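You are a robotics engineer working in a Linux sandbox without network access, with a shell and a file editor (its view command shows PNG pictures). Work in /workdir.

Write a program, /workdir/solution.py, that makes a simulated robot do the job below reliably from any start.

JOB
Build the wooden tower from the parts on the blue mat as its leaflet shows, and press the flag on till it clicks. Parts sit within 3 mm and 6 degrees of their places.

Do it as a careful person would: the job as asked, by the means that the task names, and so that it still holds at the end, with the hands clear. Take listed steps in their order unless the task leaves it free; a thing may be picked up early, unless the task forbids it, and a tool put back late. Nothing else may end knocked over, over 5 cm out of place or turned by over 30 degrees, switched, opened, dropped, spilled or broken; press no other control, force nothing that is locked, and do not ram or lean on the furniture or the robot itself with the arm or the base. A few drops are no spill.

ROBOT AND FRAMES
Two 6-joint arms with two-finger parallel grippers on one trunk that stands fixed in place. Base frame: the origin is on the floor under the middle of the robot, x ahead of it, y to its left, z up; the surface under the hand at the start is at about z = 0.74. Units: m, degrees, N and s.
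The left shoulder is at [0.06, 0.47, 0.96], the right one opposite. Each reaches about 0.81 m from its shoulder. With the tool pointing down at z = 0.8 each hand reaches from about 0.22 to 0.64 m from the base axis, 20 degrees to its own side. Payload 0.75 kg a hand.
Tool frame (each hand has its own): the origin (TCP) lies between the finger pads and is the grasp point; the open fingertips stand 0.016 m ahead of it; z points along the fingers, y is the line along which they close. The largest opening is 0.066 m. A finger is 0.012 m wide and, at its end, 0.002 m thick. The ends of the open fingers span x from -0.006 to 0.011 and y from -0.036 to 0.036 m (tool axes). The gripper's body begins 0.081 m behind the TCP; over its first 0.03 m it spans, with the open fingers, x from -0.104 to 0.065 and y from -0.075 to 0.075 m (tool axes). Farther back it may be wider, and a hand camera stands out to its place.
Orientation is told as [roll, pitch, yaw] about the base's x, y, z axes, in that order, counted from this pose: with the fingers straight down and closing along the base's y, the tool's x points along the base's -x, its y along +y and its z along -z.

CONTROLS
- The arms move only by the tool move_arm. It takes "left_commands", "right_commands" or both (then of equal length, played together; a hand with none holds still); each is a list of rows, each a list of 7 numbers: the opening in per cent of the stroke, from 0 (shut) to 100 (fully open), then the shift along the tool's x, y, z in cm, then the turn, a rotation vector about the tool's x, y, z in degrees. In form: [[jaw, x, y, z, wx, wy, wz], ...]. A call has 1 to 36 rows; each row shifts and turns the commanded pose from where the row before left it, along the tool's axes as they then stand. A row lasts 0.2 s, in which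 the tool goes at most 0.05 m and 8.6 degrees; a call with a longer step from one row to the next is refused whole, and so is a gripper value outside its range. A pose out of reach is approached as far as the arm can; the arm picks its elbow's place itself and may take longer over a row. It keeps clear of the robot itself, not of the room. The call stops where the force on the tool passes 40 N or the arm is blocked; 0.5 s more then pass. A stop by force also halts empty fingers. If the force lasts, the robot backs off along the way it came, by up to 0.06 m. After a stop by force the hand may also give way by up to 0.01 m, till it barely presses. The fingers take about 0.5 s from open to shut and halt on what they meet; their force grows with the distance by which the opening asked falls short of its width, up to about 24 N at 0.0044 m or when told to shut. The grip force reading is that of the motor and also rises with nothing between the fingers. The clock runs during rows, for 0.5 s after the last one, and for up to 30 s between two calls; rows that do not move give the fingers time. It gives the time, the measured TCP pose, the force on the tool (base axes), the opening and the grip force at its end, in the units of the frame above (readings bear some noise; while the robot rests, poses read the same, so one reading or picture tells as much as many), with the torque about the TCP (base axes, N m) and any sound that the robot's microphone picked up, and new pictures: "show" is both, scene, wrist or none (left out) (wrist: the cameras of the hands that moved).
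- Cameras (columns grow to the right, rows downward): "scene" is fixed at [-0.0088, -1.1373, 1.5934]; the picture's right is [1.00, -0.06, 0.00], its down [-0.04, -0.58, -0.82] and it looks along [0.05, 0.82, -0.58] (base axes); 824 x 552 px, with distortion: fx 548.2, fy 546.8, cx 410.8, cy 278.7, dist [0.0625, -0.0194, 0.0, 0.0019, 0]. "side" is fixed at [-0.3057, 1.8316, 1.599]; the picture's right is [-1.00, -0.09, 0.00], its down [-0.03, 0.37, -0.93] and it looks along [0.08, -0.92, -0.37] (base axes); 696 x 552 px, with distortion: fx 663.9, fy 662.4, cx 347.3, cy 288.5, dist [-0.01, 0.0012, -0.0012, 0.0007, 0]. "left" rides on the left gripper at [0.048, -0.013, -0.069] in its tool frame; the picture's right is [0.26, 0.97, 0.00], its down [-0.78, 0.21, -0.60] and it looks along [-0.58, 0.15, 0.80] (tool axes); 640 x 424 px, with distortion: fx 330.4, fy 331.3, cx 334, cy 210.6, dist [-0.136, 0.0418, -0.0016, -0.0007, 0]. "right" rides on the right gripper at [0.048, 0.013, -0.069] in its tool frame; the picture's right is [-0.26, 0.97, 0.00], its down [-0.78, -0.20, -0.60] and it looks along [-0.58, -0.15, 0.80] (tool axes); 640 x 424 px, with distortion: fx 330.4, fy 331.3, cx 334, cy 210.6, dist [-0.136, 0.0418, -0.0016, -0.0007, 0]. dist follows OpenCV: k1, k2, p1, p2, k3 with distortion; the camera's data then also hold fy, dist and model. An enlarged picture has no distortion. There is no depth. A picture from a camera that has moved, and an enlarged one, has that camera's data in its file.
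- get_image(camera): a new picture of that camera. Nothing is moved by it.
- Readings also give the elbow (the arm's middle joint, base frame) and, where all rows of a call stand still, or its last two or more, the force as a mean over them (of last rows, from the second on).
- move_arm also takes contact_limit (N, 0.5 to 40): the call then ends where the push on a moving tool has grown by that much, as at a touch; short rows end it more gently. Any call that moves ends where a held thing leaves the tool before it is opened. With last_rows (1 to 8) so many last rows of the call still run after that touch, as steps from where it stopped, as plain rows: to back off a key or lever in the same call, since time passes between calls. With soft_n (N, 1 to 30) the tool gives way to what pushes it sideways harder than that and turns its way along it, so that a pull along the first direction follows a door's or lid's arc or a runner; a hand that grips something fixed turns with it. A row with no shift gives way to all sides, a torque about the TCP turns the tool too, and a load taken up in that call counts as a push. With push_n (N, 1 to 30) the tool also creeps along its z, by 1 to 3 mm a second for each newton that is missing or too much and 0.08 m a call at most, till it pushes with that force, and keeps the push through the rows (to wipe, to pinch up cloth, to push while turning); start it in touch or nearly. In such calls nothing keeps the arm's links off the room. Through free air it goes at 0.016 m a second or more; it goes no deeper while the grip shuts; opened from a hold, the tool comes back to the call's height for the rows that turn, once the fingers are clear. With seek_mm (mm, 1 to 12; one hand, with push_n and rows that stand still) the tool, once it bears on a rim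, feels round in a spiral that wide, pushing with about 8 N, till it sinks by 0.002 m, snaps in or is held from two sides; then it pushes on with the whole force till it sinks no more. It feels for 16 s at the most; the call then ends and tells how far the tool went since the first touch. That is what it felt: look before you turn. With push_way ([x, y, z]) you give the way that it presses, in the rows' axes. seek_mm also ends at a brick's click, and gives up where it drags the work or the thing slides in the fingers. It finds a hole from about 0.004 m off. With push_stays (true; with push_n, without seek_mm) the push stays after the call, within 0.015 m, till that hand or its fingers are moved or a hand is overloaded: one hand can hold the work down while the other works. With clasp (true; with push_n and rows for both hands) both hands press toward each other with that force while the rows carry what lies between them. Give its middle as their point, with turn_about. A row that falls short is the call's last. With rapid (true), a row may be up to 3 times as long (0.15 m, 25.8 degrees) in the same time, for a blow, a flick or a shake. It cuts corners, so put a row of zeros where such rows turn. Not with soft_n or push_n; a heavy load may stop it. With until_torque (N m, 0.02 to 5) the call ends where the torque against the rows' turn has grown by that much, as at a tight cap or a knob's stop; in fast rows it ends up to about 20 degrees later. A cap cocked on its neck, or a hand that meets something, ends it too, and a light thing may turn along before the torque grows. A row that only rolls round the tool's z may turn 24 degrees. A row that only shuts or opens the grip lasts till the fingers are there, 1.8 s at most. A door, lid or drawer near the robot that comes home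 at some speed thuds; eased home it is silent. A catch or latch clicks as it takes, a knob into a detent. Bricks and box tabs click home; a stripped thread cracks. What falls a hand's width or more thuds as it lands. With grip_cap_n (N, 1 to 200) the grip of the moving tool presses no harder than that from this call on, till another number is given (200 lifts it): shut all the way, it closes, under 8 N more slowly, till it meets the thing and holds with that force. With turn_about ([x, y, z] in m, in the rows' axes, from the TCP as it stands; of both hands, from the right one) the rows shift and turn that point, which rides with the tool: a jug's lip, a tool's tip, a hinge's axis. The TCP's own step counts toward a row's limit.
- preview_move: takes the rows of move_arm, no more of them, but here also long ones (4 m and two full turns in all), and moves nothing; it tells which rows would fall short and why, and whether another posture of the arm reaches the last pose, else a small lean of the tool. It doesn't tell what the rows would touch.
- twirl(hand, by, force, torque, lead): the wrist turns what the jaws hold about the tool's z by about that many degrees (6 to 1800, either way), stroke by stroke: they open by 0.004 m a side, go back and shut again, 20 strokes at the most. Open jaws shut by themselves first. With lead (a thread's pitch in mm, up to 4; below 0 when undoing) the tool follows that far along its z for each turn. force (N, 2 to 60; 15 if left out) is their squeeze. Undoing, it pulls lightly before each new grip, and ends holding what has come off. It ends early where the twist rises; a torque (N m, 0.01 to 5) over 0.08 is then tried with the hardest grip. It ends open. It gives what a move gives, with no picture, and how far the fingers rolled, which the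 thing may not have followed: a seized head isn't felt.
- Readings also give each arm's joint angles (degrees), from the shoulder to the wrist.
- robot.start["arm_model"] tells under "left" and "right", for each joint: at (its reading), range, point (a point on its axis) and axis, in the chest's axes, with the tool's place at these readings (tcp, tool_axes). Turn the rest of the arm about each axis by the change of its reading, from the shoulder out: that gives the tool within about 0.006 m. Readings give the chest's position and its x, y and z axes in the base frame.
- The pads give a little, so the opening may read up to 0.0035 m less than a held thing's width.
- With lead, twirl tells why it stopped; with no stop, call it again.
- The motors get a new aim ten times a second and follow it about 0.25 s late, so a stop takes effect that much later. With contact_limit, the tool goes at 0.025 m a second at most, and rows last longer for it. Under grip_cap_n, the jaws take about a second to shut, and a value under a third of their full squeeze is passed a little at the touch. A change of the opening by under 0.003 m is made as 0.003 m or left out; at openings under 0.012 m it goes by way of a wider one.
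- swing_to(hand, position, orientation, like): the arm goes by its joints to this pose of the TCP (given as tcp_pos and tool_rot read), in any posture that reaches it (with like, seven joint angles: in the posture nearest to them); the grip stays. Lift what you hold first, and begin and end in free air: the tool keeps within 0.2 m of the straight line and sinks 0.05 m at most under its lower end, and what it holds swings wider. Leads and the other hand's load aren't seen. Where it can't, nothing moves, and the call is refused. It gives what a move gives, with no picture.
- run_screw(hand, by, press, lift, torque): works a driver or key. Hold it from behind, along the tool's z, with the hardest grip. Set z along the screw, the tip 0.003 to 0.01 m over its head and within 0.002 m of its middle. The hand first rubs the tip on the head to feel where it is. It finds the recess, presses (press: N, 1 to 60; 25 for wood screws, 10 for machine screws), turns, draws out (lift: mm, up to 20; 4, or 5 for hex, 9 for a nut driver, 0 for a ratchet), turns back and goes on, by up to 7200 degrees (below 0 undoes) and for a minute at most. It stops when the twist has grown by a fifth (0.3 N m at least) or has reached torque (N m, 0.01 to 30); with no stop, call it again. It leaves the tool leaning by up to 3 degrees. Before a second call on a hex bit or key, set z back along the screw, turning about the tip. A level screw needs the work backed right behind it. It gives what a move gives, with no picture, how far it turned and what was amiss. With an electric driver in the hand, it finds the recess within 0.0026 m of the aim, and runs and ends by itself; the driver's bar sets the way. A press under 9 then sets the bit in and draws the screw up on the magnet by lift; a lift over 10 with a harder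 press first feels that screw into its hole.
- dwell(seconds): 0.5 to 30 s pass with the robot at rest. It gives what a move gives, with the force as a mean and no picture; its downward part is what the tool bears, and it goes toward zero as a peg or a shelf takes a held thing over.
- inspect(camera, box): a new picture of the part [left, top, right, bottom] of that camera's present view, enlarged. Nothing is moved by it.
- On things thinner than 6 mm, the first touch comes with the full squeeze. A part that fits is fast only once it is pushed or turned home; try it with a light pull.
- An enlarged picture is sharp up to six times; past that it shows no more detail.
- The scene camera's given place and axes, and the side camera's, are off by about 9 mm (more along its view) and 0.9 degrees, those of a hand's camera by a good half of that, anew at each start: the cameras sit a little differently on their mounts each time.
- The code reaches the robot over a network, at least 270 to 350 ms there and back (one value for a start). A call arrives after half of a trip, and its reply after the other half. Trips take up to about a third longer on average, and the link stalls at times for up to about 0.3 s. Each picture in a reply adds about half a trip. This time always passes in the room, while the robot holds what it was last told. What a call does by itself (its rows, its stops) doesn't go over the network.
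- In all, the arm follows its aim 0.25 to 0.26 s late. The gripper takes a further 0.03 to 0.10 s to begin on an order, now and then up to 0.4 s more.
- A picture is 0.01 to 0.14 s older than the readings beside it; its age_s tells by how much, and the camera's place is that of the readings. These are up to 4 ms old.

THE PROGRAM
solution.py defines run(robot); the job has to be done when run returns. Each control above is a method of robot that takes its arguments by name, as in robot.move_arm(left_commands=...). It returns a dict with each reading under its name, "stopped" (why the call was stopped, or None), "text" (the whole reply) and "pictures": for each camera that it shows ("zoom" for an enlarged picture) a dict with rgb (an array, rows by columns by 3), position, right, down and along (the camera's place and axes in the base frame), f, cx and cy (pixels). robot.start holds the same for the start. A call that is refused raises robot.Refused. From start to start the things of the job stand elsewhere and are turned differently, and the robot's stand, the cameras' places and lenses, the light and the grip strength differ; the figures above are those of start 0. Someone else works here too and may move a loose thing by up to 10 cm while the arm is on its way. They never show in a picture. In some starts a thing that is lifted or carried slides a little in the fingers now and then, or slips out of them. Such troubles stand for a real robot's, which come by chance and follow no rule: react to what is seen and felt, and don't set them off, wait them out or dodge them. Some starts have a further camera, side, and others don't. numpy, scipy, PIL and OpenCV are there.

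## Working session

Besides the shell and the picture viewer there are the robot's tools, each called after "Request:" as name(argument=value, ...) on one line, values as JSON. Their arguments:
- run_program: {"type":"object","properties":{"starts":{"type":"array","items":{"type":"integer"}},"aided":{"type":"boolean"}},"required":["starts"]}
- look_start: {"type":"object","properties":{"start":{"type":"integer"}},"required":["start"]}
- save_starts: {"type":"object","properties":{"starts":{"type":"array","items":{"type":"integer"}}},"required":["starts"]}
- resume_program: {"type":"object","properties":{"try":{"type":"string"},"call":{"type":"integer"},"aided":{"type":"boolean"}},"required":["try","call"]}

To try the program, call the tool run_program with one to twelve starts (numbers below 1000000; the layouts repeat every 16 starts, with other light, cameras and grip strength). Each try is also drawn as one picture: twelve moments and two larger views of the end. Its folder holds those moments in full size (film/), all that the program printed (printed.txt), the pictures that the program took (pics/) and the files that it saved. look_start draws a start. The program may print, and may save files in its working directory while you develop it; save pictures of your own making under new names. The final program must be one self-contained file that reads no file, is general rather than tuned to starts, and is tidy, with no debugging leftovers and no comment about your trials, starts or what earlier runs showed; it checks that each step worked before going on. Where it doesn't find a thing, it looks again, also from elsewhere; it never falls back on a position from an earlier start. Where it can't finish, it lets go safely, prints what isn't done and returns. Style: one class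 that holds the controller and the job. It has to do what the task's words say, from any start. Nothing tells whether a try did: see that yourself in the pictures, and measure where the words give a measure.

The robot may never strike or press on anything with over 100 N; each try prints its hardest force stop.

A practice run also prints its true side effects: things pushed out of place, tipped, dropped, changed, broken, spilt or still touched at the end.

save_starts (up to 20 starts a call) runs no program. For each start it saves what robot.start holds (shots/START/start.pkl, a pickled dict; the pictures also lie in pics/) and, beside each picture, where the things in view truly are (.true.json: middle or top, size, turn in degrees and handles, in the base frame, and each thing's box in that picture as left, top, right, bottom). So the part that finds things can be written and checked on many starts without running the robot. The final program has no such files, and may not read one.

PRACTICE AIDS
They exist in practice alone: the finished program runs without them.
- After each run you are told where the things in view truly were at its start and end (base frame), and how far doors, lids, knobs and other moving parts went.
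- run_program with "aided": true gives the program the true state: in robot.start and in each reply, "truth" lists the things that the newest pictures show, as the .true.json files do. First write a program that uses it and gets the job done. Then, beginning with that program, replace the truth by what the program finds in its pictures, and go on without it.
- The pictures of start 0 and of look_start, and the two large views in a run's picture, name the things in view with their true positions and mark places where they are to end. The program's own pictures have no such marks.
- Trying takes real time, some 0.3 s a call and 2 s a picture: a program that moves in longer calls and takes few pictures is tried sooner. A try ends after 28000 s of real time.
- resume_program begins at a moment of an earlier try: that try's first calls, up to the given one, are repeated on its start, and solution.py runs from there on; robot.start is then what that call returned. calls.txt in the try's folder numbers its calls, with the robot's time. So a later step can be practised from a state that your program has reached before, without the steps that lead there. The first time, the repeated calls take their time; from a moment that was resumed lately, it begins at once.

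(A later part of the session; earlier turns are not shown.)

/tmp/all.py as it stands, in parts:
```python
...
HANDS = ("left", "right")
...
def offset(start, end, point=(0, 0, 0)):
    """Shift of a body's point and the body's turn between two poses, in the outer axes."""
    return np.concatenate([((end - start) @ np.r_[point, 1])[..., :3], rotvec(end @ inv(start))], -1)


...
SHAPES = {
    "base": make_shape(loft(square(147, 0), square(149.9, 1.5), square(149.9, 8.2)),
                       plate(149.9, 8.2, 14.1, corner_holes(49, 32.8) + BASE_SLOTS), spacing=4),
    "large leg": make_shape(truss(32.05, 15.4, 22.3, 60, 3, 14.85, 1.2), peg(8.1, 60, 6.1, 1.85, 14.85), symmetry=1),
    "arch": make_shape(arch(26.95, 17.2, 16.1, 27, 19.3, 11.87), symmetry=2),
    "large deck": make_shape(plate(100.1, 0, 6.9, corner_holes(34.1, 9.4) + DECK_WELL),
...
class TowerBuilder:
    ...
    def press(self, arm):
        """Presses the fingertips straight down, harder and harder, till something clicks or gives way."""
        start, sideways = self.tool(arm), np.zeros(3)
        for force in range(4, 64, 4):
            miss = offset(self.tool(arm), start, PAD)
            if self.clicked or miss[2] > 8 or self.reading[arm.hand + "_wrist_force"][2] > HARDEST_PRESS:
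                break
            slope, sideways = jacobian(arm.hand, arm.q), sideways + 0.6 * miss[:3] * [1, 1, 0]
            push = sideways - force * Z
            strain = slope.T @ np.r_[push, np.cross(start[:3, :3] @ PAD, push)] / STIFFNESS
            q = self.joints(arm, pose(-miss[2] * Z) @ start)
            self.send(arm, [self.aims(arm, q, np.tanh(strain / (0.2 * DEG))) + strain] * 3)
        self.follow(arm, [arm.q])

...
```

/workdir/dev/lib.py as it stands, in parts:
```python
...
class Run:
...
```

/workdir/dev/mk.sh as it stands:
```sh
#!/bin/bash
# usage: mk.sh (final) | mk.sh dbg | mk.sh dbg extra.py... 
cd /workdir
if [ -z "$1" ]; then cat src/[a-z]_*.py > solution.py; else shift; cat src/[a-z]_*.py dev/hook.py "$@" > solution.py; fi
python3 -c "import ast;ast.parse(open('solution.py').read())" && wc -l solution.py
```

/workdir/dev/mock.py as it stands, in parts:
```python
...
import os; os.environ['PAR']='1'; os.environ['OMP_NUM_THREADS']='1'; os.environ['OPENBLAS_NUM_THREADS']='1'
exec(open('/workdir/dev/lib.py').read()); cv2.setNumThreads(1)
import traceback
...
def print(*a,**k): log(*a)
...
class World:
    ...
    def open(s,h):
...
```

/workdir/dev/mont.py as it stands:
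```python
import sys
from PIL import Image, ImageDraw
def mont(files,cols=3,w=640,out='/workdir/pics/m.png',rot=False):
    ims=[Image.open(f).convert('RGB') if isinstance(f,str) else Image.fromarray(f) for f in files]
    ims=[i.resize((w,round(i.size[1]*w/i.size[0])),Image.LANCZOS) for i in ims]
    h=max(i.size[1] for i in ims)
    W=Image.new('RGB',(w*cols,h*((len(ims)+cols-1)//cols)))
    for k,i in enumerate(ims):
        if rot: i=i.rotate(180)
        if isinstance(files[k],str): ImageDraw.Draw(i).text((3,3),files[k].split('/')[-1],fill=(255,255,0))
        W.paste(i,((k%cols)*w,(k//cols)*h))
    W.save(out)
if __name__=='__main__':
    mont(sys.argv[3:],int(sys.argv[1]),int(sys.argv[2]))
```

```bash
cd /workdir && cp -r src keep/src_v4
dev/mk.sh dbg; df -h /workdir | tail -1
```

```text
1843 solution.py
/dev/vda        252G  8.4G   73G  11% /
```

Request:
run_program(starts=[64,65,66,67,68,69,70,71,72,73,74,75], aided=true)

```text
start 64: the program ran to its end; ended at 1876 s after 760 calls; force stops 0; side effects: none; picture: runs/026_start64/film.png
truly, at the start (base frame, m): tower base middle [0.533, -0.097, 0.747], turned -84.0 degrees; large tower leg middle [0.558, 0.03, 0.773], turned -66.0 degrees; large tower leg middle [0.601, 0.135, 0.773], turned -17.0 degrees; large tower leg middle [0.487, 0.033, 0.773], turned -90.0 degrees; large tower leg middle [0.518, 0.142, 0.773], turned 158.0 degrees; tower arch middle [0.374, -0.262, 0.762], turned 128.0 degrees; tower arch middle [0.307, 0.128, 0.762], turned -170.0 degrees; tower arch middle [0.458, 0.114, 0.762], turned -74.0 degrees; tower arch middle [0.282, 0.233, 0.762], turned 124.0 degrees; large tower deck middle [0.568, -0.262, 0.746], turned -88.0 degrees; small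 tower leg middle [0.3, 0.076, 0.766], turned -161.0 degrees; small tower leg middle [0.339, -0.179, 0.766], turned -114.0 degrees; small tower leg middle [0.4, 0.149, 0.766], turned 164.0 degrees; small tower leg middle [0.375, -0.037, 0.766], turned -93.0 degrees; small tower deck middle [0.36, -0.345, 0.746], turned 147.0 degrees; wide tower shaft middle [0.531, -0.361, 0.765], turned 96.0 degrees
truly, at the end (base frame, m): tower base middle [0.364, -0.006, 0.747], turned -92.0 degrees; large tower leg middle [0.322, 0.04, 0.781], turned 88.0 degrees; large tower leg middle [0.406, -0.052, 0.781], turned -92.0 degrees; large tower leg middle [0.41, 0.036, 0.781], turned -2.0 degrees; large tower leg middle [0.318, -0.049, 0.781], turned 178.0 degrees; tower arch middle [0.361, -0.067, 0.769], turned -2.0 degrees; tower arch middle [0.367, 0.054, 0.769], turned -2.0 degrees; tower arch middle [0.424, -0.009, 0.769], turned -92.0 degrees; tower arch middle [0.304, -0.004, 0.769], turned 88.0 degrees; large tower deck middle [0.364, -0.007, 0.814], turned -2.0 degrees; small tower leg middle [0.34, -0.03, 0.841], turned 178.0 degrees; small tower leg middle [0.342, 0.019, 0.841], turned 88.0 degrees; small tower leg middle [0.39, 0.017, 0.841], turned -2.0 degrees; small tower leg middle [0.388, -0.031, 0.841], turned -92.0 degrees; small tower deck middle [0.365, -0.006, 0.867], turned -92.0 degrees; wide tower shaft middle [0.365, -0.006, 0.893], turned 88.0 degrees
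The tower is built and the flag has clicked home.
real 2328 s, 761 calls

start 65: the program ran to its end; ended at 1924 s after 758 calls; force stops 0; side effects: none; picture: runs/026_start65/film.png
truly, at the start (base frame, m): tower base middle [0.559, -0.019, 0.747], turned -164.0 degrees; large tower leg middle [0.63, 0.134, 0.773], turned -94.0 degrees; large tower leg middle [0.564, 0.212, 0.773], turned 23.0 degrees; large tower leg middle [0.516, 0.128, 0.773], turned -88.0 degrees; large tower leg middle [0.497, 0.249, 0.773], turned -177.0 degrees; tower arch middle [0.653, 0.314, 0.762], turned 77.0 degrees; tower arch middle [0.588, 0.288, 0.762], turned -149.0 degrees; tower arch middle [0.429, -0.029, 0.762], turned -94.0 degrees; tower arch middle [0.412, 0.247, 0.762], turned 5.0 degrees; large tower deck middle [0.586, -0.209, 0.746], turned -173.0 degrees; small tower leg middle [0.333, 0.216, 0.766], turned 100.0 degrees; small tower leg middle [0.301, 0.172, 0.766], turned -174.0 degrees; small tower leg middle [0.36, -0.174, 0.766], turned -55.0 degrees; small tower leg middle [0.348, 0.108, 0.766], turned 115.0 degrees; small tower deck middle [0.461, -0.248, 0.746], turned 101.0 degrees; wide tower shaft middle [0.278, -0.221, 0.765], turned -100.0 degrees
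truly, at the end (base frame, m): tower base middle [0.361, -0.005, 0.747], turned 179.0 degrees; large tower leg middle [0.405, -0.05, 0.781], turned -91.0 degrees; large tower leg middle [0.406, 0.039, 0.781], turned 0.0 degrees; large tower leg middle [0.318, 0.04, 0.781], turned 89.0 degrees; large tower leg middle [0.317, -0.049, 0.781], turned 179.0 degrees; tower arch middle [0.301, -0.005, 0.769], turned 90.0 degrees; tower arch middle [0.421, -0.006, 0.769], turned 89.0 degrees; tower arch middle [0.36, -0.065, 0.769], turned 179.0 degrees; tower arch middle [0.362, 0.055, 0.769], turned 179.0 degrees; large tower deck middle [0.362, -0.005, 0.814], turned -91.0 degrees; small tower leg middle [0.338, -0.029, 0.841], turned 179.0 degrees; small tower leg middle [0.387, 0.019, 0.841], turned -1.0 degrees; small tower leg middle [0.339, 0.019, 0.841], turned 89.0 degrees; small tower leg middle [0.386, -0.029, 0.841], turned -91.0 degrees; small tower deck middle [0.363, -0.005, 0.867], turned -1.0 degrees; wide tower shaft middle [0.363, -0.005, 0.893], turned 179.0 degrees
Setback: the arch has slipped out
The tower is built and the flag has clicked home.
real 2394 s, 759 calls

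start 66: the program ran to its end; ended at 1711 s after 675 calls; force stops 0; side effects: none; picture: runs/026_start66/film.png
truly, at the start (base frame, m): tower base middle [0.501, 0.012, 0.747], turned -92.0 degrees; large tower leg middle [0.578, 0.145, 0.773], turned -104.0 degrees; large tower leg middle [0.59, 0.217, 0.773], turned -1.0 degrees; large tower leg middle [0.477, 0.151, 0.773], turned -84.0 degrees; large tower leg middle [0.389, 0.186, 0.773], turned -145.0 degrees; tower arch middle [0.383, -0.045, 0.762], turned -95.0 degrees; tower arch middle [0.39, 0.034, 0.762], turned -99.0 degrees; tower arch middle [0.305, 0.018, 0.762], turned -97.0 degrees; tower arch middle [0.323, 0.35, 0.762], turned 156.0 degrees; large tower deck middle [0.563, -0.212, 0.746], turned 101.0 degrees; small tower leg middle [0.303, 0.26, 0.766], turned 61.0 degrees; small tower leg middle [0.282, 0.088, 0.766], turned -16.0 degrees; small tower leg middle [0.36, 0.128, 0.766], turned 176.0 degrees; small tower leg middle [0.269, -0.055, 0.766], turned 59.0 degrees; small tower deck middle [0.441, -0.202, 0.746], turned -68.0 degrees; wide tower shaft middle [0.315, -0.12, 0.765], turned -29.0 degrees
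truly, at the end (base frame, m): tower base middle [0.41, 0.022, 0.747], turned -89.0 degrees; large tower leg middle [0.455, -0.021, 0.781], turned -89.0 degrees; large tower leg middle [0.453, 0.067, 0.781], turned 1.0 degrees; large tower leg middle [0.367, -0.023, 0.781], turned -179.0 degrees; large tower leg middle [0.365, 0.066, 0.781], turned 91.0 degrees; tower arch middle [0.411, -0.038, 0.769], turned -180.0 degrees; tower arch middle [0.408, 0.083, 0.769], turned -179.0 degrees; tower arch middle [0.35, 0.021, 0.769], turned -89.0 degrees; tower arch middle [0.47, 0.023, 0.769], turned -89.0 degrees; large tower deck middle [0.41, 0.022, 0.814], turned -179.0 degrees; small tower leg middle [0.387, -0.002, 0.841], turned -179.0 degrees; small tower leg middle [0.386, 0.046, 0.841], turned 91.0 degrees; small tower leg middle [0.434, 0.047, 0.841], turned 1.0 degrees; small tower leg middle [0.435, -0.001, 0.841], turned -89.0 degrees; small tower deck middle [0.411, 0.022, 0.867], turned -89.0 degrees; wide tower shaft middle [0.411, 0.022, 0.893], turned -89.0 degrees
Setback: the middle shaft is not where it was
The tower is built and the flag has clicked home.
real 2155 s, 676 calls

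start 67: the program ran to its end; ended at 1773 s after 707 calls; force stops 0; side effects: none; picture: runs/026_start67/film.png
truly, at the start (base frame, m): tower base middle [0.483, -0.171, 0.747], turned -92.0 degrees; large tower leg middle [0.635, -0.125, 0.773], turned -121.0 degrees; large tower leg middle [0.608, 0.058, 0.773], turned -4.0 degrees; large tower leg middle [0.566, -0.039, 0.773], turned -57.0 degrees; large tower leg middle [0.541, 0.114, 0.773], turned 168.0 degrees; tower arch middle [0.496, -0.011, 0.762], turned -88.0 degrees; tower arch middle [0.442, 0.06, 0.762], turned -101.0 degrees; tower arch middle [0.359, 0.114, 0.762], turned -137.0 degrees; tower arch middle [0.349, 0.215, 0.762], turned 50.0 degrees; large tower deck middle [0.611, -0.381, 0.746], turned -49.0 degrees; small tower leg middle [0.42, 0.119, 0.766], turned 173.0 degrees; small tower leg middle [0.361, -0.033, 0.766], turned 131.0 degrees; small tower leg middle [0.426, -0.022, 0.766], turned 44.0 degrees; small tower leg middle [0.316, -0.14, 0.766], turned -95.0 degrees; small tower deck middle [0.457, -0.337, 0.746], turned -86.0 degrees; wide tower shaft middle [0.353, -0.205, 0.765], turned 91.0 degrees
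truly, at the end (base frame, m): tower base middle [0.358, -0.008, 0.747], turned -92.0 degrees; large tower leg middle [0.402, -0.053, 0.781], turned -92.0 degrees; large tower leg middle [0.404, 0.034, 0.781], turned -1.0 degrees; large tower leg middle [0.313, -0.051, 0.781], turned 178.0 degrees; large tower leg middle [0.316, 0.037, 0.781], turned 88.0 degrees; tower arch middle [0.357, -0.068, 0.769], turned -2.0 degrees; tower arch middle [0.418, -0.01, 0.769], turned -92.0 degrees; tower arch middle [0.36, 0.052, 0.769], turned 179.0 degrees; tower arch middle [0.298, -0.006, 0.769], turned 89.0 degrees; large tower deck middle [0.359, -0.008, 0.814], turned -2.0 degrees; small tower leg middle [0.335, -0.032, 0.841], turned 178.0 degrees; small tower leg middle [0.384, 0.015, 0.841], turned -1.0 degrees; small tower leg middle [0.336, 0.017, 0.841], turned 88.0 degrees; small tower leg middle [0.383, -0.033, 0.841], turned -92.0 degrees; small tower deck middle [0.36, -0.008, 0.867], turned 89.0 degrees; wide tower shaft middle [0.36, -0.008, 0.893], turned 179.0 degrees
Setback: the wide shaft has slipped out
The tower is built and the flag has clicked home.
real 2238 s, 708 calls

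start 68: the program ran to its end; ended at 2087 s after 844 calls; force stops 0; side effects: none; picture: runs/026_start68/film.png
truly, at the start (base frame, m): tower base middle [0.55, 0.045, 0.747], turned -90.0 degrees; large tower leg middle [0.651, 0.18, 0.773], turned -79.0 degrees; large tower leg middle [0.622, 0.306, 0.773], turned -12.0 degrees; large tower leg middle [0.557, 0.19, 0.773], turned -91.0 degrees; large tower leg middle [0.525, 0.307, 0.773], turned -177.0 degrees; tower arch middle [0.351, 0.174, 0.762], turned -86.0 degrees; tower arch middle [0.39, 0.375, 0.762], turned 110.0 degrees; tower arch middle [0.754, 0.269, 0.762], turned -132.0 degrees; tower arch middle [0.46, 0.196, 0.762], turned -113.0 degrees; large tower deck middle [0.619, -0.168, 0.746], turned -68.0 degrees; small tower leg middle [0.384, 0.267, 0.766], turned -88.0 degrees; small tower leg middle [0.413, 0.164, 0.766], turned 174.0 degrees; small tower leg middle [0.432, 0.26, 0.766], turned 31.0 degrees; small tower leg middle [0.67, -0.069, 0.766], turned 10.0 degrees; small tower deck middle [0.484, -0.108, 0.746], turned 1.0 degrees; wide tower shaft middle [0.409, -0.157, 0.765], turned 52.0 degrees
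truly, at the end (base frame, m): tower base middle [0.359, 0.049, 0.747], turned -88.0 degrees; large tower leg middle [0.405, 0.006, 0.781], turned -88.0 degrees; large tower leg middle [0.401, 0.094, 0.781], turned 2.0 degrees; large tower leg middle [0.313, 0.091, 0.781], turned 92.0 degrees; large tower leg middle [0.317, 0.003, 0.781], turned -178.0 degrees; tower arch middle [0.357, 0.108, 0.769], turned -178.0 degrees; tower arch middle [0.418, 0.051, 0.769], turned -88.0 degrees; tower arch middle [0.361, -0.011, 0.769], turned 2.0 degrees; tower arch middle [0.299, 0.047, 0.769], turned 92.0 degrees; large tower deck middle [0.359, 0.049, 0.814], turned -88.0 degrees; small tower leg middle [0.334, 0.071, 0.841], turned 92.0 degrees; small tower leg middle [0.337, 0.024, 0.841], turned -178.0 degrees; small tower leg middle [0.385, 0.026, 0.841], turned -88.0 degrees; small tower leg middle [0.383, 0.074, 0.841], turned 2.0 degrees; small tower deck middle [0.36, 0.049, 0.867], turned 93.0 degrees; wide tower shaft middle [0.36, 0.049, 0.893], turned -177.0 degrees
Setback: the dome does not go in
The tower is built and the flag has clicked home.
real 2869 s, 845 calls

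start 69: the program ran to its end; ended at 1767 s after 707 calls; force stops 0; side effects: none; picture: runs/026_start69/film.png
truly, at the start (base frame, m): tower base middle [0.545, -0.048, 0.747], turned -94.0 degrees; large tower leg middle [0.611, 0.089, 0.773], turned -87.0 degrees; large tower leg middle [0.633, 0.157, 0.773], turned 4.0 degrees; large tower leg middle [0.545, 0.097, 0.773], turned -75.0 degrees; large tower leg middle [0.553, 0.192, 0.773], turned 161.0 degrees; tower arch middle [0.349, 0.248, 0.762], turned -169.0 degrees; tower arch middle [0.362, 0.138, 0.762], turned -20.0 degrees; tower arch middle [0.452, 0.081, 0.762], turned 103.0 degrees; tower arch middle [0.323, 0.06, 0.762], turned 61.0 degrees; large tower deck middle [0.605, -0.223, 0.746], turned -93.0 degrees; small tower leg middle [0.396, -0.039, 0.766], turned 65.0 degrees; small tower leg middle [0.378, -0.276, 0.766], turned -118.0 degrees; small tower leg middle [0.366, 0.199, 0.766], turned 9.0 degrees; small tower leg middle [0.325, -0.082, 0.766], turned -132.0 degrees; small tower deck middle [0.407, -0.151, 0.746], turned -7.0 degrees; wide tower shaft middle [0.514, -0.341, 0.765], turned -118.0 degrees
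truly, at the end (base frame, m): tower base middle [0.362, 0.013, 0.747], turned -92.0 degrees; large tower leg middle [0.405, -0.032, 0.781], turned -92.0 degrees; large tower leg middle [0.408, 0.056, 0.781], turned -2.0 degrees; large tower leg middle [0.32, 0.059, 0.781], turned 88.0 degrees; large tower leg middle [0.317, -0.029, 0.781], turned 178.0 degrees; tower arch middle [0.422, 0.011, 0.769], turned -92.0 degrees; tower arch middle [0.302, 0.015, 0.769], turned -92.0 degrees; tower arch middle [0.36, -0.047, 0.769], turned 178.0 degrees; tower arch middle [0.364, 0.073, 0.769], turned -2.0 degrees; large tower deck middle [0.363, 0.013, 0.814], turned -92.0 degrees; small tower leg middle [0.34, 0.038, 0.841], turned 88.0 degrees; small tower leg middle [0.386, -0.012, 0.841], turned -92.0 degrees; small tower leg middle [0.338, -0.01, 0.841], turned 178.0 degrees; small tower leg middle [0.388, 0.036, 0.841], turned -2.0 degrees; small tower deck middle [0.363, 0.013, 0.867], turned 88.0 degrees; wide tower shaft middle [0.363, 0.013, 0.893], turned -92.0 degrees
Setback: the large leg is not where it was
The tower is built and the flag has clicked home.
real 2195 s, 708 calls

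start 70: the program ran to its end; ended at 1771 s after 709 calls; force stops 0; side effects: none; picture: runs/026_start70/film.png
truly, at the start (base frame, m): tower base middle [0.55, -0.055, 0.747], turned -90.0 degrees; large tower leg middle [0.605, 0.091, 0.773], turned -84.0 degrees; large tower leg middle [0.713, 0.155, 0.773], turned -26.0 degrees; large tower leg middle [0.51, 0.094, 0.773], turned -84.0 degrees; large tower leg middle [0.504, 0.168, 0.773], turned -176.0 degrees; tower arch middle [0.316, -0.226, 0.762], turned -109.0 degrees; tower arch middle [0.33, -0.168, 0.762], turned 164.0 degrees; tower arch middle [0.381, 0.162, 0.762], turned 45.0 degrees; tower arch middle [0.354, 0.238, 0.762], turned -24.0 degrees; large tower deck middle [0.533, -0.274, 0.746], turned -93.0 degrees; small tower leg middle [0.6, 0.291, 0.766], turned 60.0 degrees; small tower leg middle [0.443, 0.196, 0.766], turned 110.0 degrees; small tower leg middle [0.416, -0.068, 0.766], turned 65.0 degrees; small tower leg middle [0.413, 0.012, 0.766], turned -119.0 degrees; small tower deck middle [0.422, -0.215, 0.746], turned 68.0 degrees; wide tower shaft middle [0.508, -0.365, 0.765], turned -62.0 degrees
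truly, at the end (base frame, m): tower base middle [0.359, -0.006, 0.747], turned -92.0 degrees; large tower leg middle [0.402, -0.051, 0.781], turned -92.0 degrees; large tower leg middle [0.317, 0.04, 0.781], turned 88.0 degrees; large tower leg middle [0.405, 0.037, 0.781], turned -2.0 degrees; large tower leg middle [0.314, -0.048, 0.781], turned 178.0 degrees; tower arch middle [0.299, -0.003, 0.769], turned -92.0 degrees; tower arch middle [0.357, -0.066, 0.769], turned -2.0 degrees; tower arch middle [0.362, 0.054, 0.769], turned 178.0 degrees; tower arch middle [0.419, -0.008, 0.769], turned -92.0 degrees; large tower deck middle [0.36, -0.005, 0.814], turned -2.0 degrees; small tower leg middle [0.337, 0.02, 0.841], turned 88.0 degrees; small tower leg middle [0.383, -0.031, 0.841], turned -92.0 degrees; small tower leg middle [0.385, 0.018, 0.841], turned -3.0 degrees; small tower leg middle [0.335, -0.028, 0.841], turned 178.0 degrees; small tower deck middle [0.36, -0.005, 0.867], turned -2.0 degrees; wide tower shaft middle [0.36, -0.005, 0.893], turned 88.0 degrees
The tower is built and the flag has clicked home.
real 2275 s, 710 calls

start 71: the program ran to its end; ended at 1668 s after 687 calls; force stops 0; side effects: none; picture: runs/026_start71/film.png
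truly, at the start (base frame, m): tower base middle [0.597, 0.051, 0.747], turned 91.0 degrees; large tower leg middle [0.603, 0.189, 0.773], turned -82.0 degrees; large tower leg middle [0.667, 0.235, 0.773], turned -4.0 degrees; large tower leg middle [0.506, 0.195, 0.773], turned -70.0 degrees; large tower leg middle [0.528, 0.309, 0.773], turned -177.0 degrees; tower arch middle [0.497, 0.005, 0.762], turned -90.0 degrees; tower arch middle [0.379, 0.214, 0.762], turned 29.0 degrees; tower arch middle [0.308, 0.083, 0.762], turned 154.0 degrees; tower arch middle [0.386, 0.262, 0.762], turned -168.0 degrees; large tower deck middle [0.594, -0.142, 0.746], turned -97.0 degrees; small tower leg middle [0.324, 0.366, 0.766], turned -162.0 degrees; small tower leg middle [0.35, -0.009, 0.766], turned -96.0 degrees; small tower leg middle [0.437, 0.154, 0.766], turned 160.0 degrees; small tower leg middle [0.408, 0.104, 0.766], turned -91.0 degrees; small tower deck middle [0.326, -0.173, 0.746], turned -2.0 degrees; wide tower shaft middle [0.434, -0.119, 0.765], turned 135.0 degrees
truly, at the end (base frame, m): tower base middle [0.361, 0.021, 0.747], turned 91.0 degrees; large tower leg middle [0.406, -0.023, 0.781], turned -89.0 degrees; large tower leg middle [0.404, 0.065, 0.781], turned 1.0 degrees; large tower leg middle [0.318, -0.024, 0.781], turned -179.0 degrees; large tower leg middle [0.316, 0.064, 0.781], turned 91.0 degrees; tower arch middle [0.362, -0.04, 0.769], turned 1.0 degrees; tower arch middle [0.421, 0.021, 0.769], turned 91.0 degrees; tower arch middle [0.36, 0.081, 0.769], turned -179.0 degrees; tower arch middle [0.301, 0.02, 0.769], turned 91.0 degrees; large tower deck middle [0.361, 0.02, 0.814], turned -89.0 degrees; small tower leg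 middle [0.386, -0.003, 0.841], turned -89.0 degrees; small tower leg middle [0.385, 0.045, 0.841], turned 1.0 degrees; small tower leg middle [0.337, 0.044, 0.841], turned 91.0 degrees; small tower leg middle [0.337, -0.004, 0.841], turned -179.0 degrees; small tower deck middle [0.362, 0.021, 0.867], turned -89.0 degrees; wide tower shaft middle [0.362, 0.021, 0.893], turned -179.0 degrees
The tower is built and the flag has clicked home.
real 2125 s, 688 calls

start 72: the program ran to its end; ended at 1998 s after 784 calls; force stops 0; side effects: none; picture: runs/026_start72/film.png
truly, at the start (base frame, m): tower base middle [0.516, -0.092, 0.747], turned -94.0 degrees; large tower leg middle [0.615, 0.031, 0.773], turned -98.0 degrees; large tower leg middle [0.583, 0.12, 0.773], turned 5.0 degrees; large tower leg middle [0.49, 0.042, 0.773], turned -71.0 degrees; large tower leg middle [0.517, 0.136, 0.773], turned 177.0 degrees; tower arch middle [0.428, 0.087, 0.762], turned 109.0 degrees; tower arch middle [0.571, 0.199, 0.762], turned -130.0 degrees; tower arch middle [0.286, 0.052, 0.762], turned 32.0 degrees; tower arch middle [0.403, -0.009, 0.762], turned -83.0 degrees; large tower deck middle [0.543, -0.354, 0.746], turned 8.0 degrees; small tower leg middle [0.346, 0.21, 0.766], turned -16.0 degrees; small tower leg middle [0.359, -0.001, 0.766], turned -33.0 degrees; small tower leg middle [0.29, 0.142, 0.766], turned 56.0 degrees; small tower leg middle [0.292, -0.038, 0.766], turned -84.0 degrees; small tower deck middle [0.532, -0.234, 0.746], turned -62.0 degrees; wide tower shaft middle [0.329, -0.368, 0.765], turned -149.0 degrees
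truly, at the end (base frame, m): tower base middle [0.402, 0.037, 0.747], turned -90.0 degrees; large tower leg middle [0.446, -0.007, 0.781], turned -91.0 degrees; large tower leg middle [0.359, 0.082, 0.781], turned 90.0 degrees; large tower leg middle [0.447, 0.081, 0.781], turned 0.0 degrees; large tower leg middle [0.358, -0.007, 0.781], turned 180.0 degrees; tower arch middle [0.342, 0.038, 0.769], turned -91.0 degrees; tower arch middle [0.463, 0.037, 0.769], turned 90.0 degrees; tower arch middle [0.403, 0.097, 0.769], turned 180.0 degrees; tower arch middle [0.402, -0.023, 0.769], turned 179.0 degrees; large tower deck middle [0.403, 0.037, 0.814], turned 90.0 degrees; small tower leg middle [0.379, 0.014, 0.841], turned 179.0 degrees; small tower leg middle [0.379, 0.062, 0.841], turned 90.0 degrees; small tower leg middle [0.427, 0.062, 0.841], turned 0.0 degrees; small tower leg middle [0.427, 0.013, 0.841], turned -91.0 degrees; small tower deck middle [0.404, 0.038, 0.867], turned 89.0 degrees; wide tower shaft middle [0.404, 0.039, 0.893], turned 89.0 degrees
Setback: the middle shaft is not where it was
The tower is built and the flag has clicked home.
real 2536 s, 785 calls

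start 73: the program ran to its end; ended at 1708 s after 699 calls; force stops 0; side effects: none; picture: runs/026_start73/film.png
truly, at the start (base frame, m): tower base middle [0.536, 0.007, 0.747], turned 4.0 degrees; large tower leg middle [0.626, 0.128, 0.773], turned -87.0 degrees; large tower leg middle [0.563, 0.233, 0.773], turned -1.0 degrees; large tower leg middle [0.541, 0.155, 0.773], turned -96.0 degrees; large tower leg middle [0.462, 0.183, 0.773], turned -165.0 degrees; tower arch middle [0.378, 0.176, 0.762], turned 148.0 degrees; tower arch middle [0.561, 0.303, 0.762], turned 146.0 degrees; tower arch middle [0.389, 0.014, 0.762], turned 86.0 degrees; tower arch middle [0.465, 0.263, 0.762], turned -29.0 degrees; large tower deck middle [0.545, -0.162, 0.746], turned 78.0 degrees; small tower leg middle [0.296, 0.156, 0.766], turned -9.0 degrees; small tower leg middle [0.411, -0.046, 0.766], turned 16.0 degrees; small tower leg middle [0.341, -0.049, 0.766], turned 54.0 degrees; small tower leg middle [0.326, -0.271, 0.766], turned 175.0 degrees; small tower deck middle [0.39, -0.175, 0.746], turned -69.0 degrees; wide tower shaft middle [0.294, 0.065, 0.765], turned 138.0 degrees
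truly, at the end (base frame, m): tower base middle [0.369, 0.023, 0.747], turned 1.0 degrees; large tower leg middle [0.415, -0.02, 0.781], turned -89.0 degrees; large tower leg middle [0.412, 0.068, 0.781], turned 1.0 degrees; large tower leg middle [0.324, 0.066, 0.781], turned 91.0 degrees; large tower leg middle [0.327, -0.022, 0.781], turned -179.0 degrees; tower arch middle [0.368, 0.083, 0.769], turned -178.0 degrees; tower arch middle [0.37, -0.037, 0.769], turned -178.0 degrees; tower arch middle [0.429, 0.025, 0.769], turned 92.0 degrees; tower arch middle [0.309, 0.021, 0.769], turned -89.0 degrees; large tower deck middle [0.37, 0.023, 0.814], turned 92.0 degrees; small tower leg middle [0.347, -0.002, 0.841], turned -178.0 degrees; small tower leg middle [0.393, 0.048, 0.841], turned 2.0 degrees; small tower leg middle [0.395, 0.0, 0.841], turned -88.0 degrees; small tower leg middle [0.345, 0.046, 0.841], turned 92.0 degrees; small tower deck middle [0.37, 0.023, 0.867], turned 92.0 degrees; wide tower shaft middle [0.371, 0.023, 0.893], turned 92.0 degrees
The tower is built and the flag has clicked home.
real 2139 s, 700 calls

start 74: the program ran to its end; ended at 2367 s after 984 calls; force stops 0; side effects: none; picture: runs/026_start74/film.png
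truly, at the start (base frame, m): tower base middle [0.55, -0.055, 0.747], turned -90.0 degrees; large tower leg middle [0.603, 0.096, 0.773], turned -95.0 degrees; large tower leg middle [0.632, 0.164, 0.773], turned 27.0 degrees; large tower leg middle [0.496, 0.091, 0.773], turned -91.0 degrees; large tower leg middle [0.543, 0.207, 0.773], turned 147.0 degrees; tower arch middle [0.341, 0.016, 0.762], turned -11.0 degrees; tower arch middle [0.306, 0.148, 0.762], turned -90.0 degrees; tower arch middle [0.383, 0.071, 0.762], turned -10.0 degrees; tower arch middle [0.392, 0.181, 0.762], turned -30.0 degrees; large tower deck middle [0.619, -0.248, 0.746], turned 104.0 degrees; small tower leg middle [0.332, -0.161, 0.766], turned -100.0 degrees; small tower leg middle [0.322, 0.09, 0.766], turned 172.0 degrees; small tower leg middle [0.407, -0.055, 0.766], turned -103.0 degrees; small tower leg middle [0.407, 0.014, 0.766], turned 32.0 degrees; small tower deck middle [0.474, -0.199, 0.746], turned -79.0 degrees; wide tower shaft middle [0.421, -0.118, 0.765], turned 151.0 degrees
truly, at the end (base frame, m): tower base middle [0.359, -0.019, 0.747], turned -88.0 degrees; large tower leg middle [0.405, -0.061, 0.781], turned -88.0 degrees; large tower leg middle [0.403, 0.027, 0.781], turned 2.0 degrees; large tower leg middle [0.317, -0.064, 0.781], turned -179.0 degrees; large tower leg middle [0.314, 0.024, 0.781], turned 92.0 degrees; tower arch middle [0.361, -0.079, 0.769], turned -179.0 degrees; tower arch middle [0.3, -0.021, 0.769], turned -88.0 degrees; tower arch middle [0.419, -0.017, 0.769], turned -88.0 degrees; tower arch middle [0.358, 0.041, 0.769], turned 2.0 degrees; large tower deck middle [0.359, -0.019, 0.814], turned -89.0 degrees; small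 tower leg middle [0.336, -0.044, 0.841], turned -179.0 degrees; small tower leg middle [0.383, 0.006, 0.841], turned 2.0 degrees; small tower leg middle [0.384, -0.042, 0.841], turned -89.0 degrees; small tower leg middle [0.335, 0.005, 0.841], turned 91.0 degrees; small tower deck middle [0.359, -0.019, 0.867], turned 1.0 degrees; wide tower shaft middle [0.359, -0.019, 0.893], turned 1.0 degrees
Setback: the arch has slipped out
Not in its seat: arch
Setback: the large deck is not where it was
The tower is built and the flag has clicked home.
real 2967 s, 985 calls

start 75: the program ran to its end; ended at 1898 s after 735 calls; force stops 0; side effects: none; picture: runs/026_start75/film.png
truly, at the start (base frame, m): tower base middle [0.546, -0.053, 0.747], turned 93.0 degrees; large tower leg middle [0.636, 0.077, 0.773], turned -82.0 degrees; large tower leg middle [0.624, 0.166, 0.773], turned 0.0 degrees; large tower leg middle [0.491, 0.07, 0.773], turned -97.0 degrees; large tower leg middle [0.561, 0.166, 0.773], turned 175.0 degrees; tower arch middle [0.367, 0.243, 0.762], turned -168.0 degrees; tower arch middle [0.623, 0.261, 0.762], turned -78.0 degrees; tower arch middle [0.339, 0.117, 0.762], turned 23.0 degrees; tower arch middle [0.345, 0.178, 0.762], turned 99.0 degrees; large tower deck middle [0.605, -0.24, 0.746], turned -89.0 degrees; small tower leg middle [0.482, 0.196, 0.766], turned -23.0 degrees; small tower leg middle [0.4, -0.044, 0.766], turned 29.0 degrees; small tower leg middle [0.416, 0.184, 0.766], turned 163.0 degrees; small tower leg middle [0.411, -0.159, 0.766], turned -64.0 degrees; small tower deck middle [0.333, -0.312, 0.746], turned -84.0 degrees; wide tower shaft middle [0.454, -0.253, 0.765], turned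 -23.0 degrees
truly, at the end (base frame, m): tower base middle [0.36, 0.011, 0.747], turned 88.0 degrees; large tower leg middle [0.403, -0.034, 0.781], turned -92.0 degrees; large tower leg middle [0.406, 0.054, 0.781], turned -2.0 degrees; large tower leg middle [0.315, -0.032, 0.781], turned 178.0 degrees; large tower leg middle [0.318, 0.057, 0.781], turned 88.0 degrees; tower arch middle [0.301, 0.013, 0.769], turned 88.0 degrees; tower arch middle [0.42, 0.009, 0.769], turned -92.0 degrees; tower arch middle [0.358, -0.049, 0.769], turned 178.0 degrees; tower arch middle [0.363, 0.071, 0.769], turned 178.0 degrees; large tower deck middle [0.361, 0.011, 0.814], turned -2.0 degrees; small tower leg middle [0.385, -0.014, 0.841], turned -93.0 degrees; small tower leg middle [0.386, 0.034, 0.841], turned -2.0 degrees; small tower leg middle [0.337, -0.012, 0.841], turned 178.0 degrees; small tower leg middle [0.338, 0.036, 0.841], turned 88.0 degrees; small tower deck middle [0.362, 0.011, 0.867], turned 88.0 degrees; wide tower shaft middle [0.362, 0.011, 0.893], turned -92.0 degrees
The tower is built and the flag has clicked home.
real 2391 s, 736 calls
```

```bash
cd /workdir
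cat > /tmp/t19.py <<'E'
exec(open('/workdir/dev/lib.py').read())
for s in range(64,76):
    R=Run('26.%d'%s); snap=[i for i,(n,kw,r) in enumerate(R.L) if 'snap' in (r.get('heard') or '')]
    heard=[(i,r['heard']) for i,(n,kw,r) in enumerate(R.L) if r.get('heard')]
    last={}
    for i,(n,kw,r) in enumerate(R.L):
        if i>snap[0]+2:
            for t in r.get('truth') or []: last[t['name']]=t
    print(s,heard,'Fmax %.0f'%max(r[h+'_wrist_force'][2] for n,kw,r in R.L for h in HANDS if h+'_wrist_force' in r))
    b=last['tower base']; print('   ',[(n.replace('tower ',''),(np.array(t['centre'])*1000-np.r_[np.array(b['centre'][:2])*1000,0]).round().astype(int).tolist(),t.get('tilt'),round((t.get('yaw',0)-b['yaw']+45)%90-45)) for n,t in last.items() if t['centre'][2]>.9])
    print('    flag fits',[(offset(f.guess,f.r.pose)*U).round(1).tolist() for f in R.fits if f.i>snap[0] and f.kind=='refit' and f.shape is SHAPES['flag']])
E
python3 /tmp/t19.py
```

```text
64 [(743, 'snap')] Fmax 24
    []
    flag fits [[0.1, -0.2, -0.2, 0.2, -0.1, 0.3], [0.1, 0.3, -0.4, 0.0, 0.0, 0.5]]
65 [(741, 'snap')] Fmax 13
    []
    flag fits [[0.2, -0.2, -0.3, 0.0, -0.2, 0.0], [0.3, 0.1, -0.1, -0.2, -0.4, -0.1]]
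66 [(659, 'snap')] Fmax 19
    []
    flag fits [[-0.3, -0.2, -0.0, -0.5, 0.1, -0.8], [0.1, -0.3, -0.2, -0.1, -0.1, -0.1]]
67 [(691, 'snap')] Fmax 16
    []
    flag fits [[0.1, -0.4, -0.2, -0.2, -0.5, -0.7], [0.2, -0.0, -0.1, -0.1, -0.2, 0.1]]
68 [(829, 'snap')] Fmax 16
    []
    flag fits [[0.2, -0.3, -0.1, -0.5, -0.5, 0.0], [0.5, -0.0, -0.2, -0.1, -0.6, 0.6]]
69 [(691, 'snap')] Fmax 18
    []
    flag fits [[-0.6, -0.3, -0.3, -0.1, 0.3, -1.2], [-0.1, -0.3, -0.0, -0.3, 0.3, -1.2]]
70 [(693, 'snap')] Fmax 19
    []
    flag fits [[0.0, -0.4, -0.2, -0.1, -0.7, 0.8], [0.3, -0.3, -0.2, -0.0, -0.2, 0.2]]
71 [(671, 'snap')] Fmax 19
    []
    flag fits [[0.3, -0.2, -0.2, -0.2, -0.5, -0.0], [0.4, 0.2, -0.1, 0.1, -0.6, -0.8]]
72 [(768, 'snap')] Fmax 23
    []
    flag fits [[-0.5, -0.1, -0.0, -0.5, -0.1, 0.6], [0.2, -0.1, -0.3, 0.5, -0.3, 0.7]]
73 [(683, 'snap')] Fmax 17
    []
    flag fits [[0.2, -0.1, -0.3, -0.0, -0.1, -0.4], [0.2, 0.4, -0.3, -0.0, -0.1, -0.1]]
74 [(967, 'snap')] Fmax 19
    []
    flag fits [[-0.1, -0.1, -0.1, -0.2, 0.1, 0.8], [0.1, 0.7, -0.2, 0.7, 0.2, 1.0]]
75 [(720, 'snap')] Fmax 14
    []
    flag fits [[0.3, -0.5, -0.1, -0.1, -0.2, 0.5], [0.3, 0.0, -0.4, 0.0, 0.0, 0.5]]
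```

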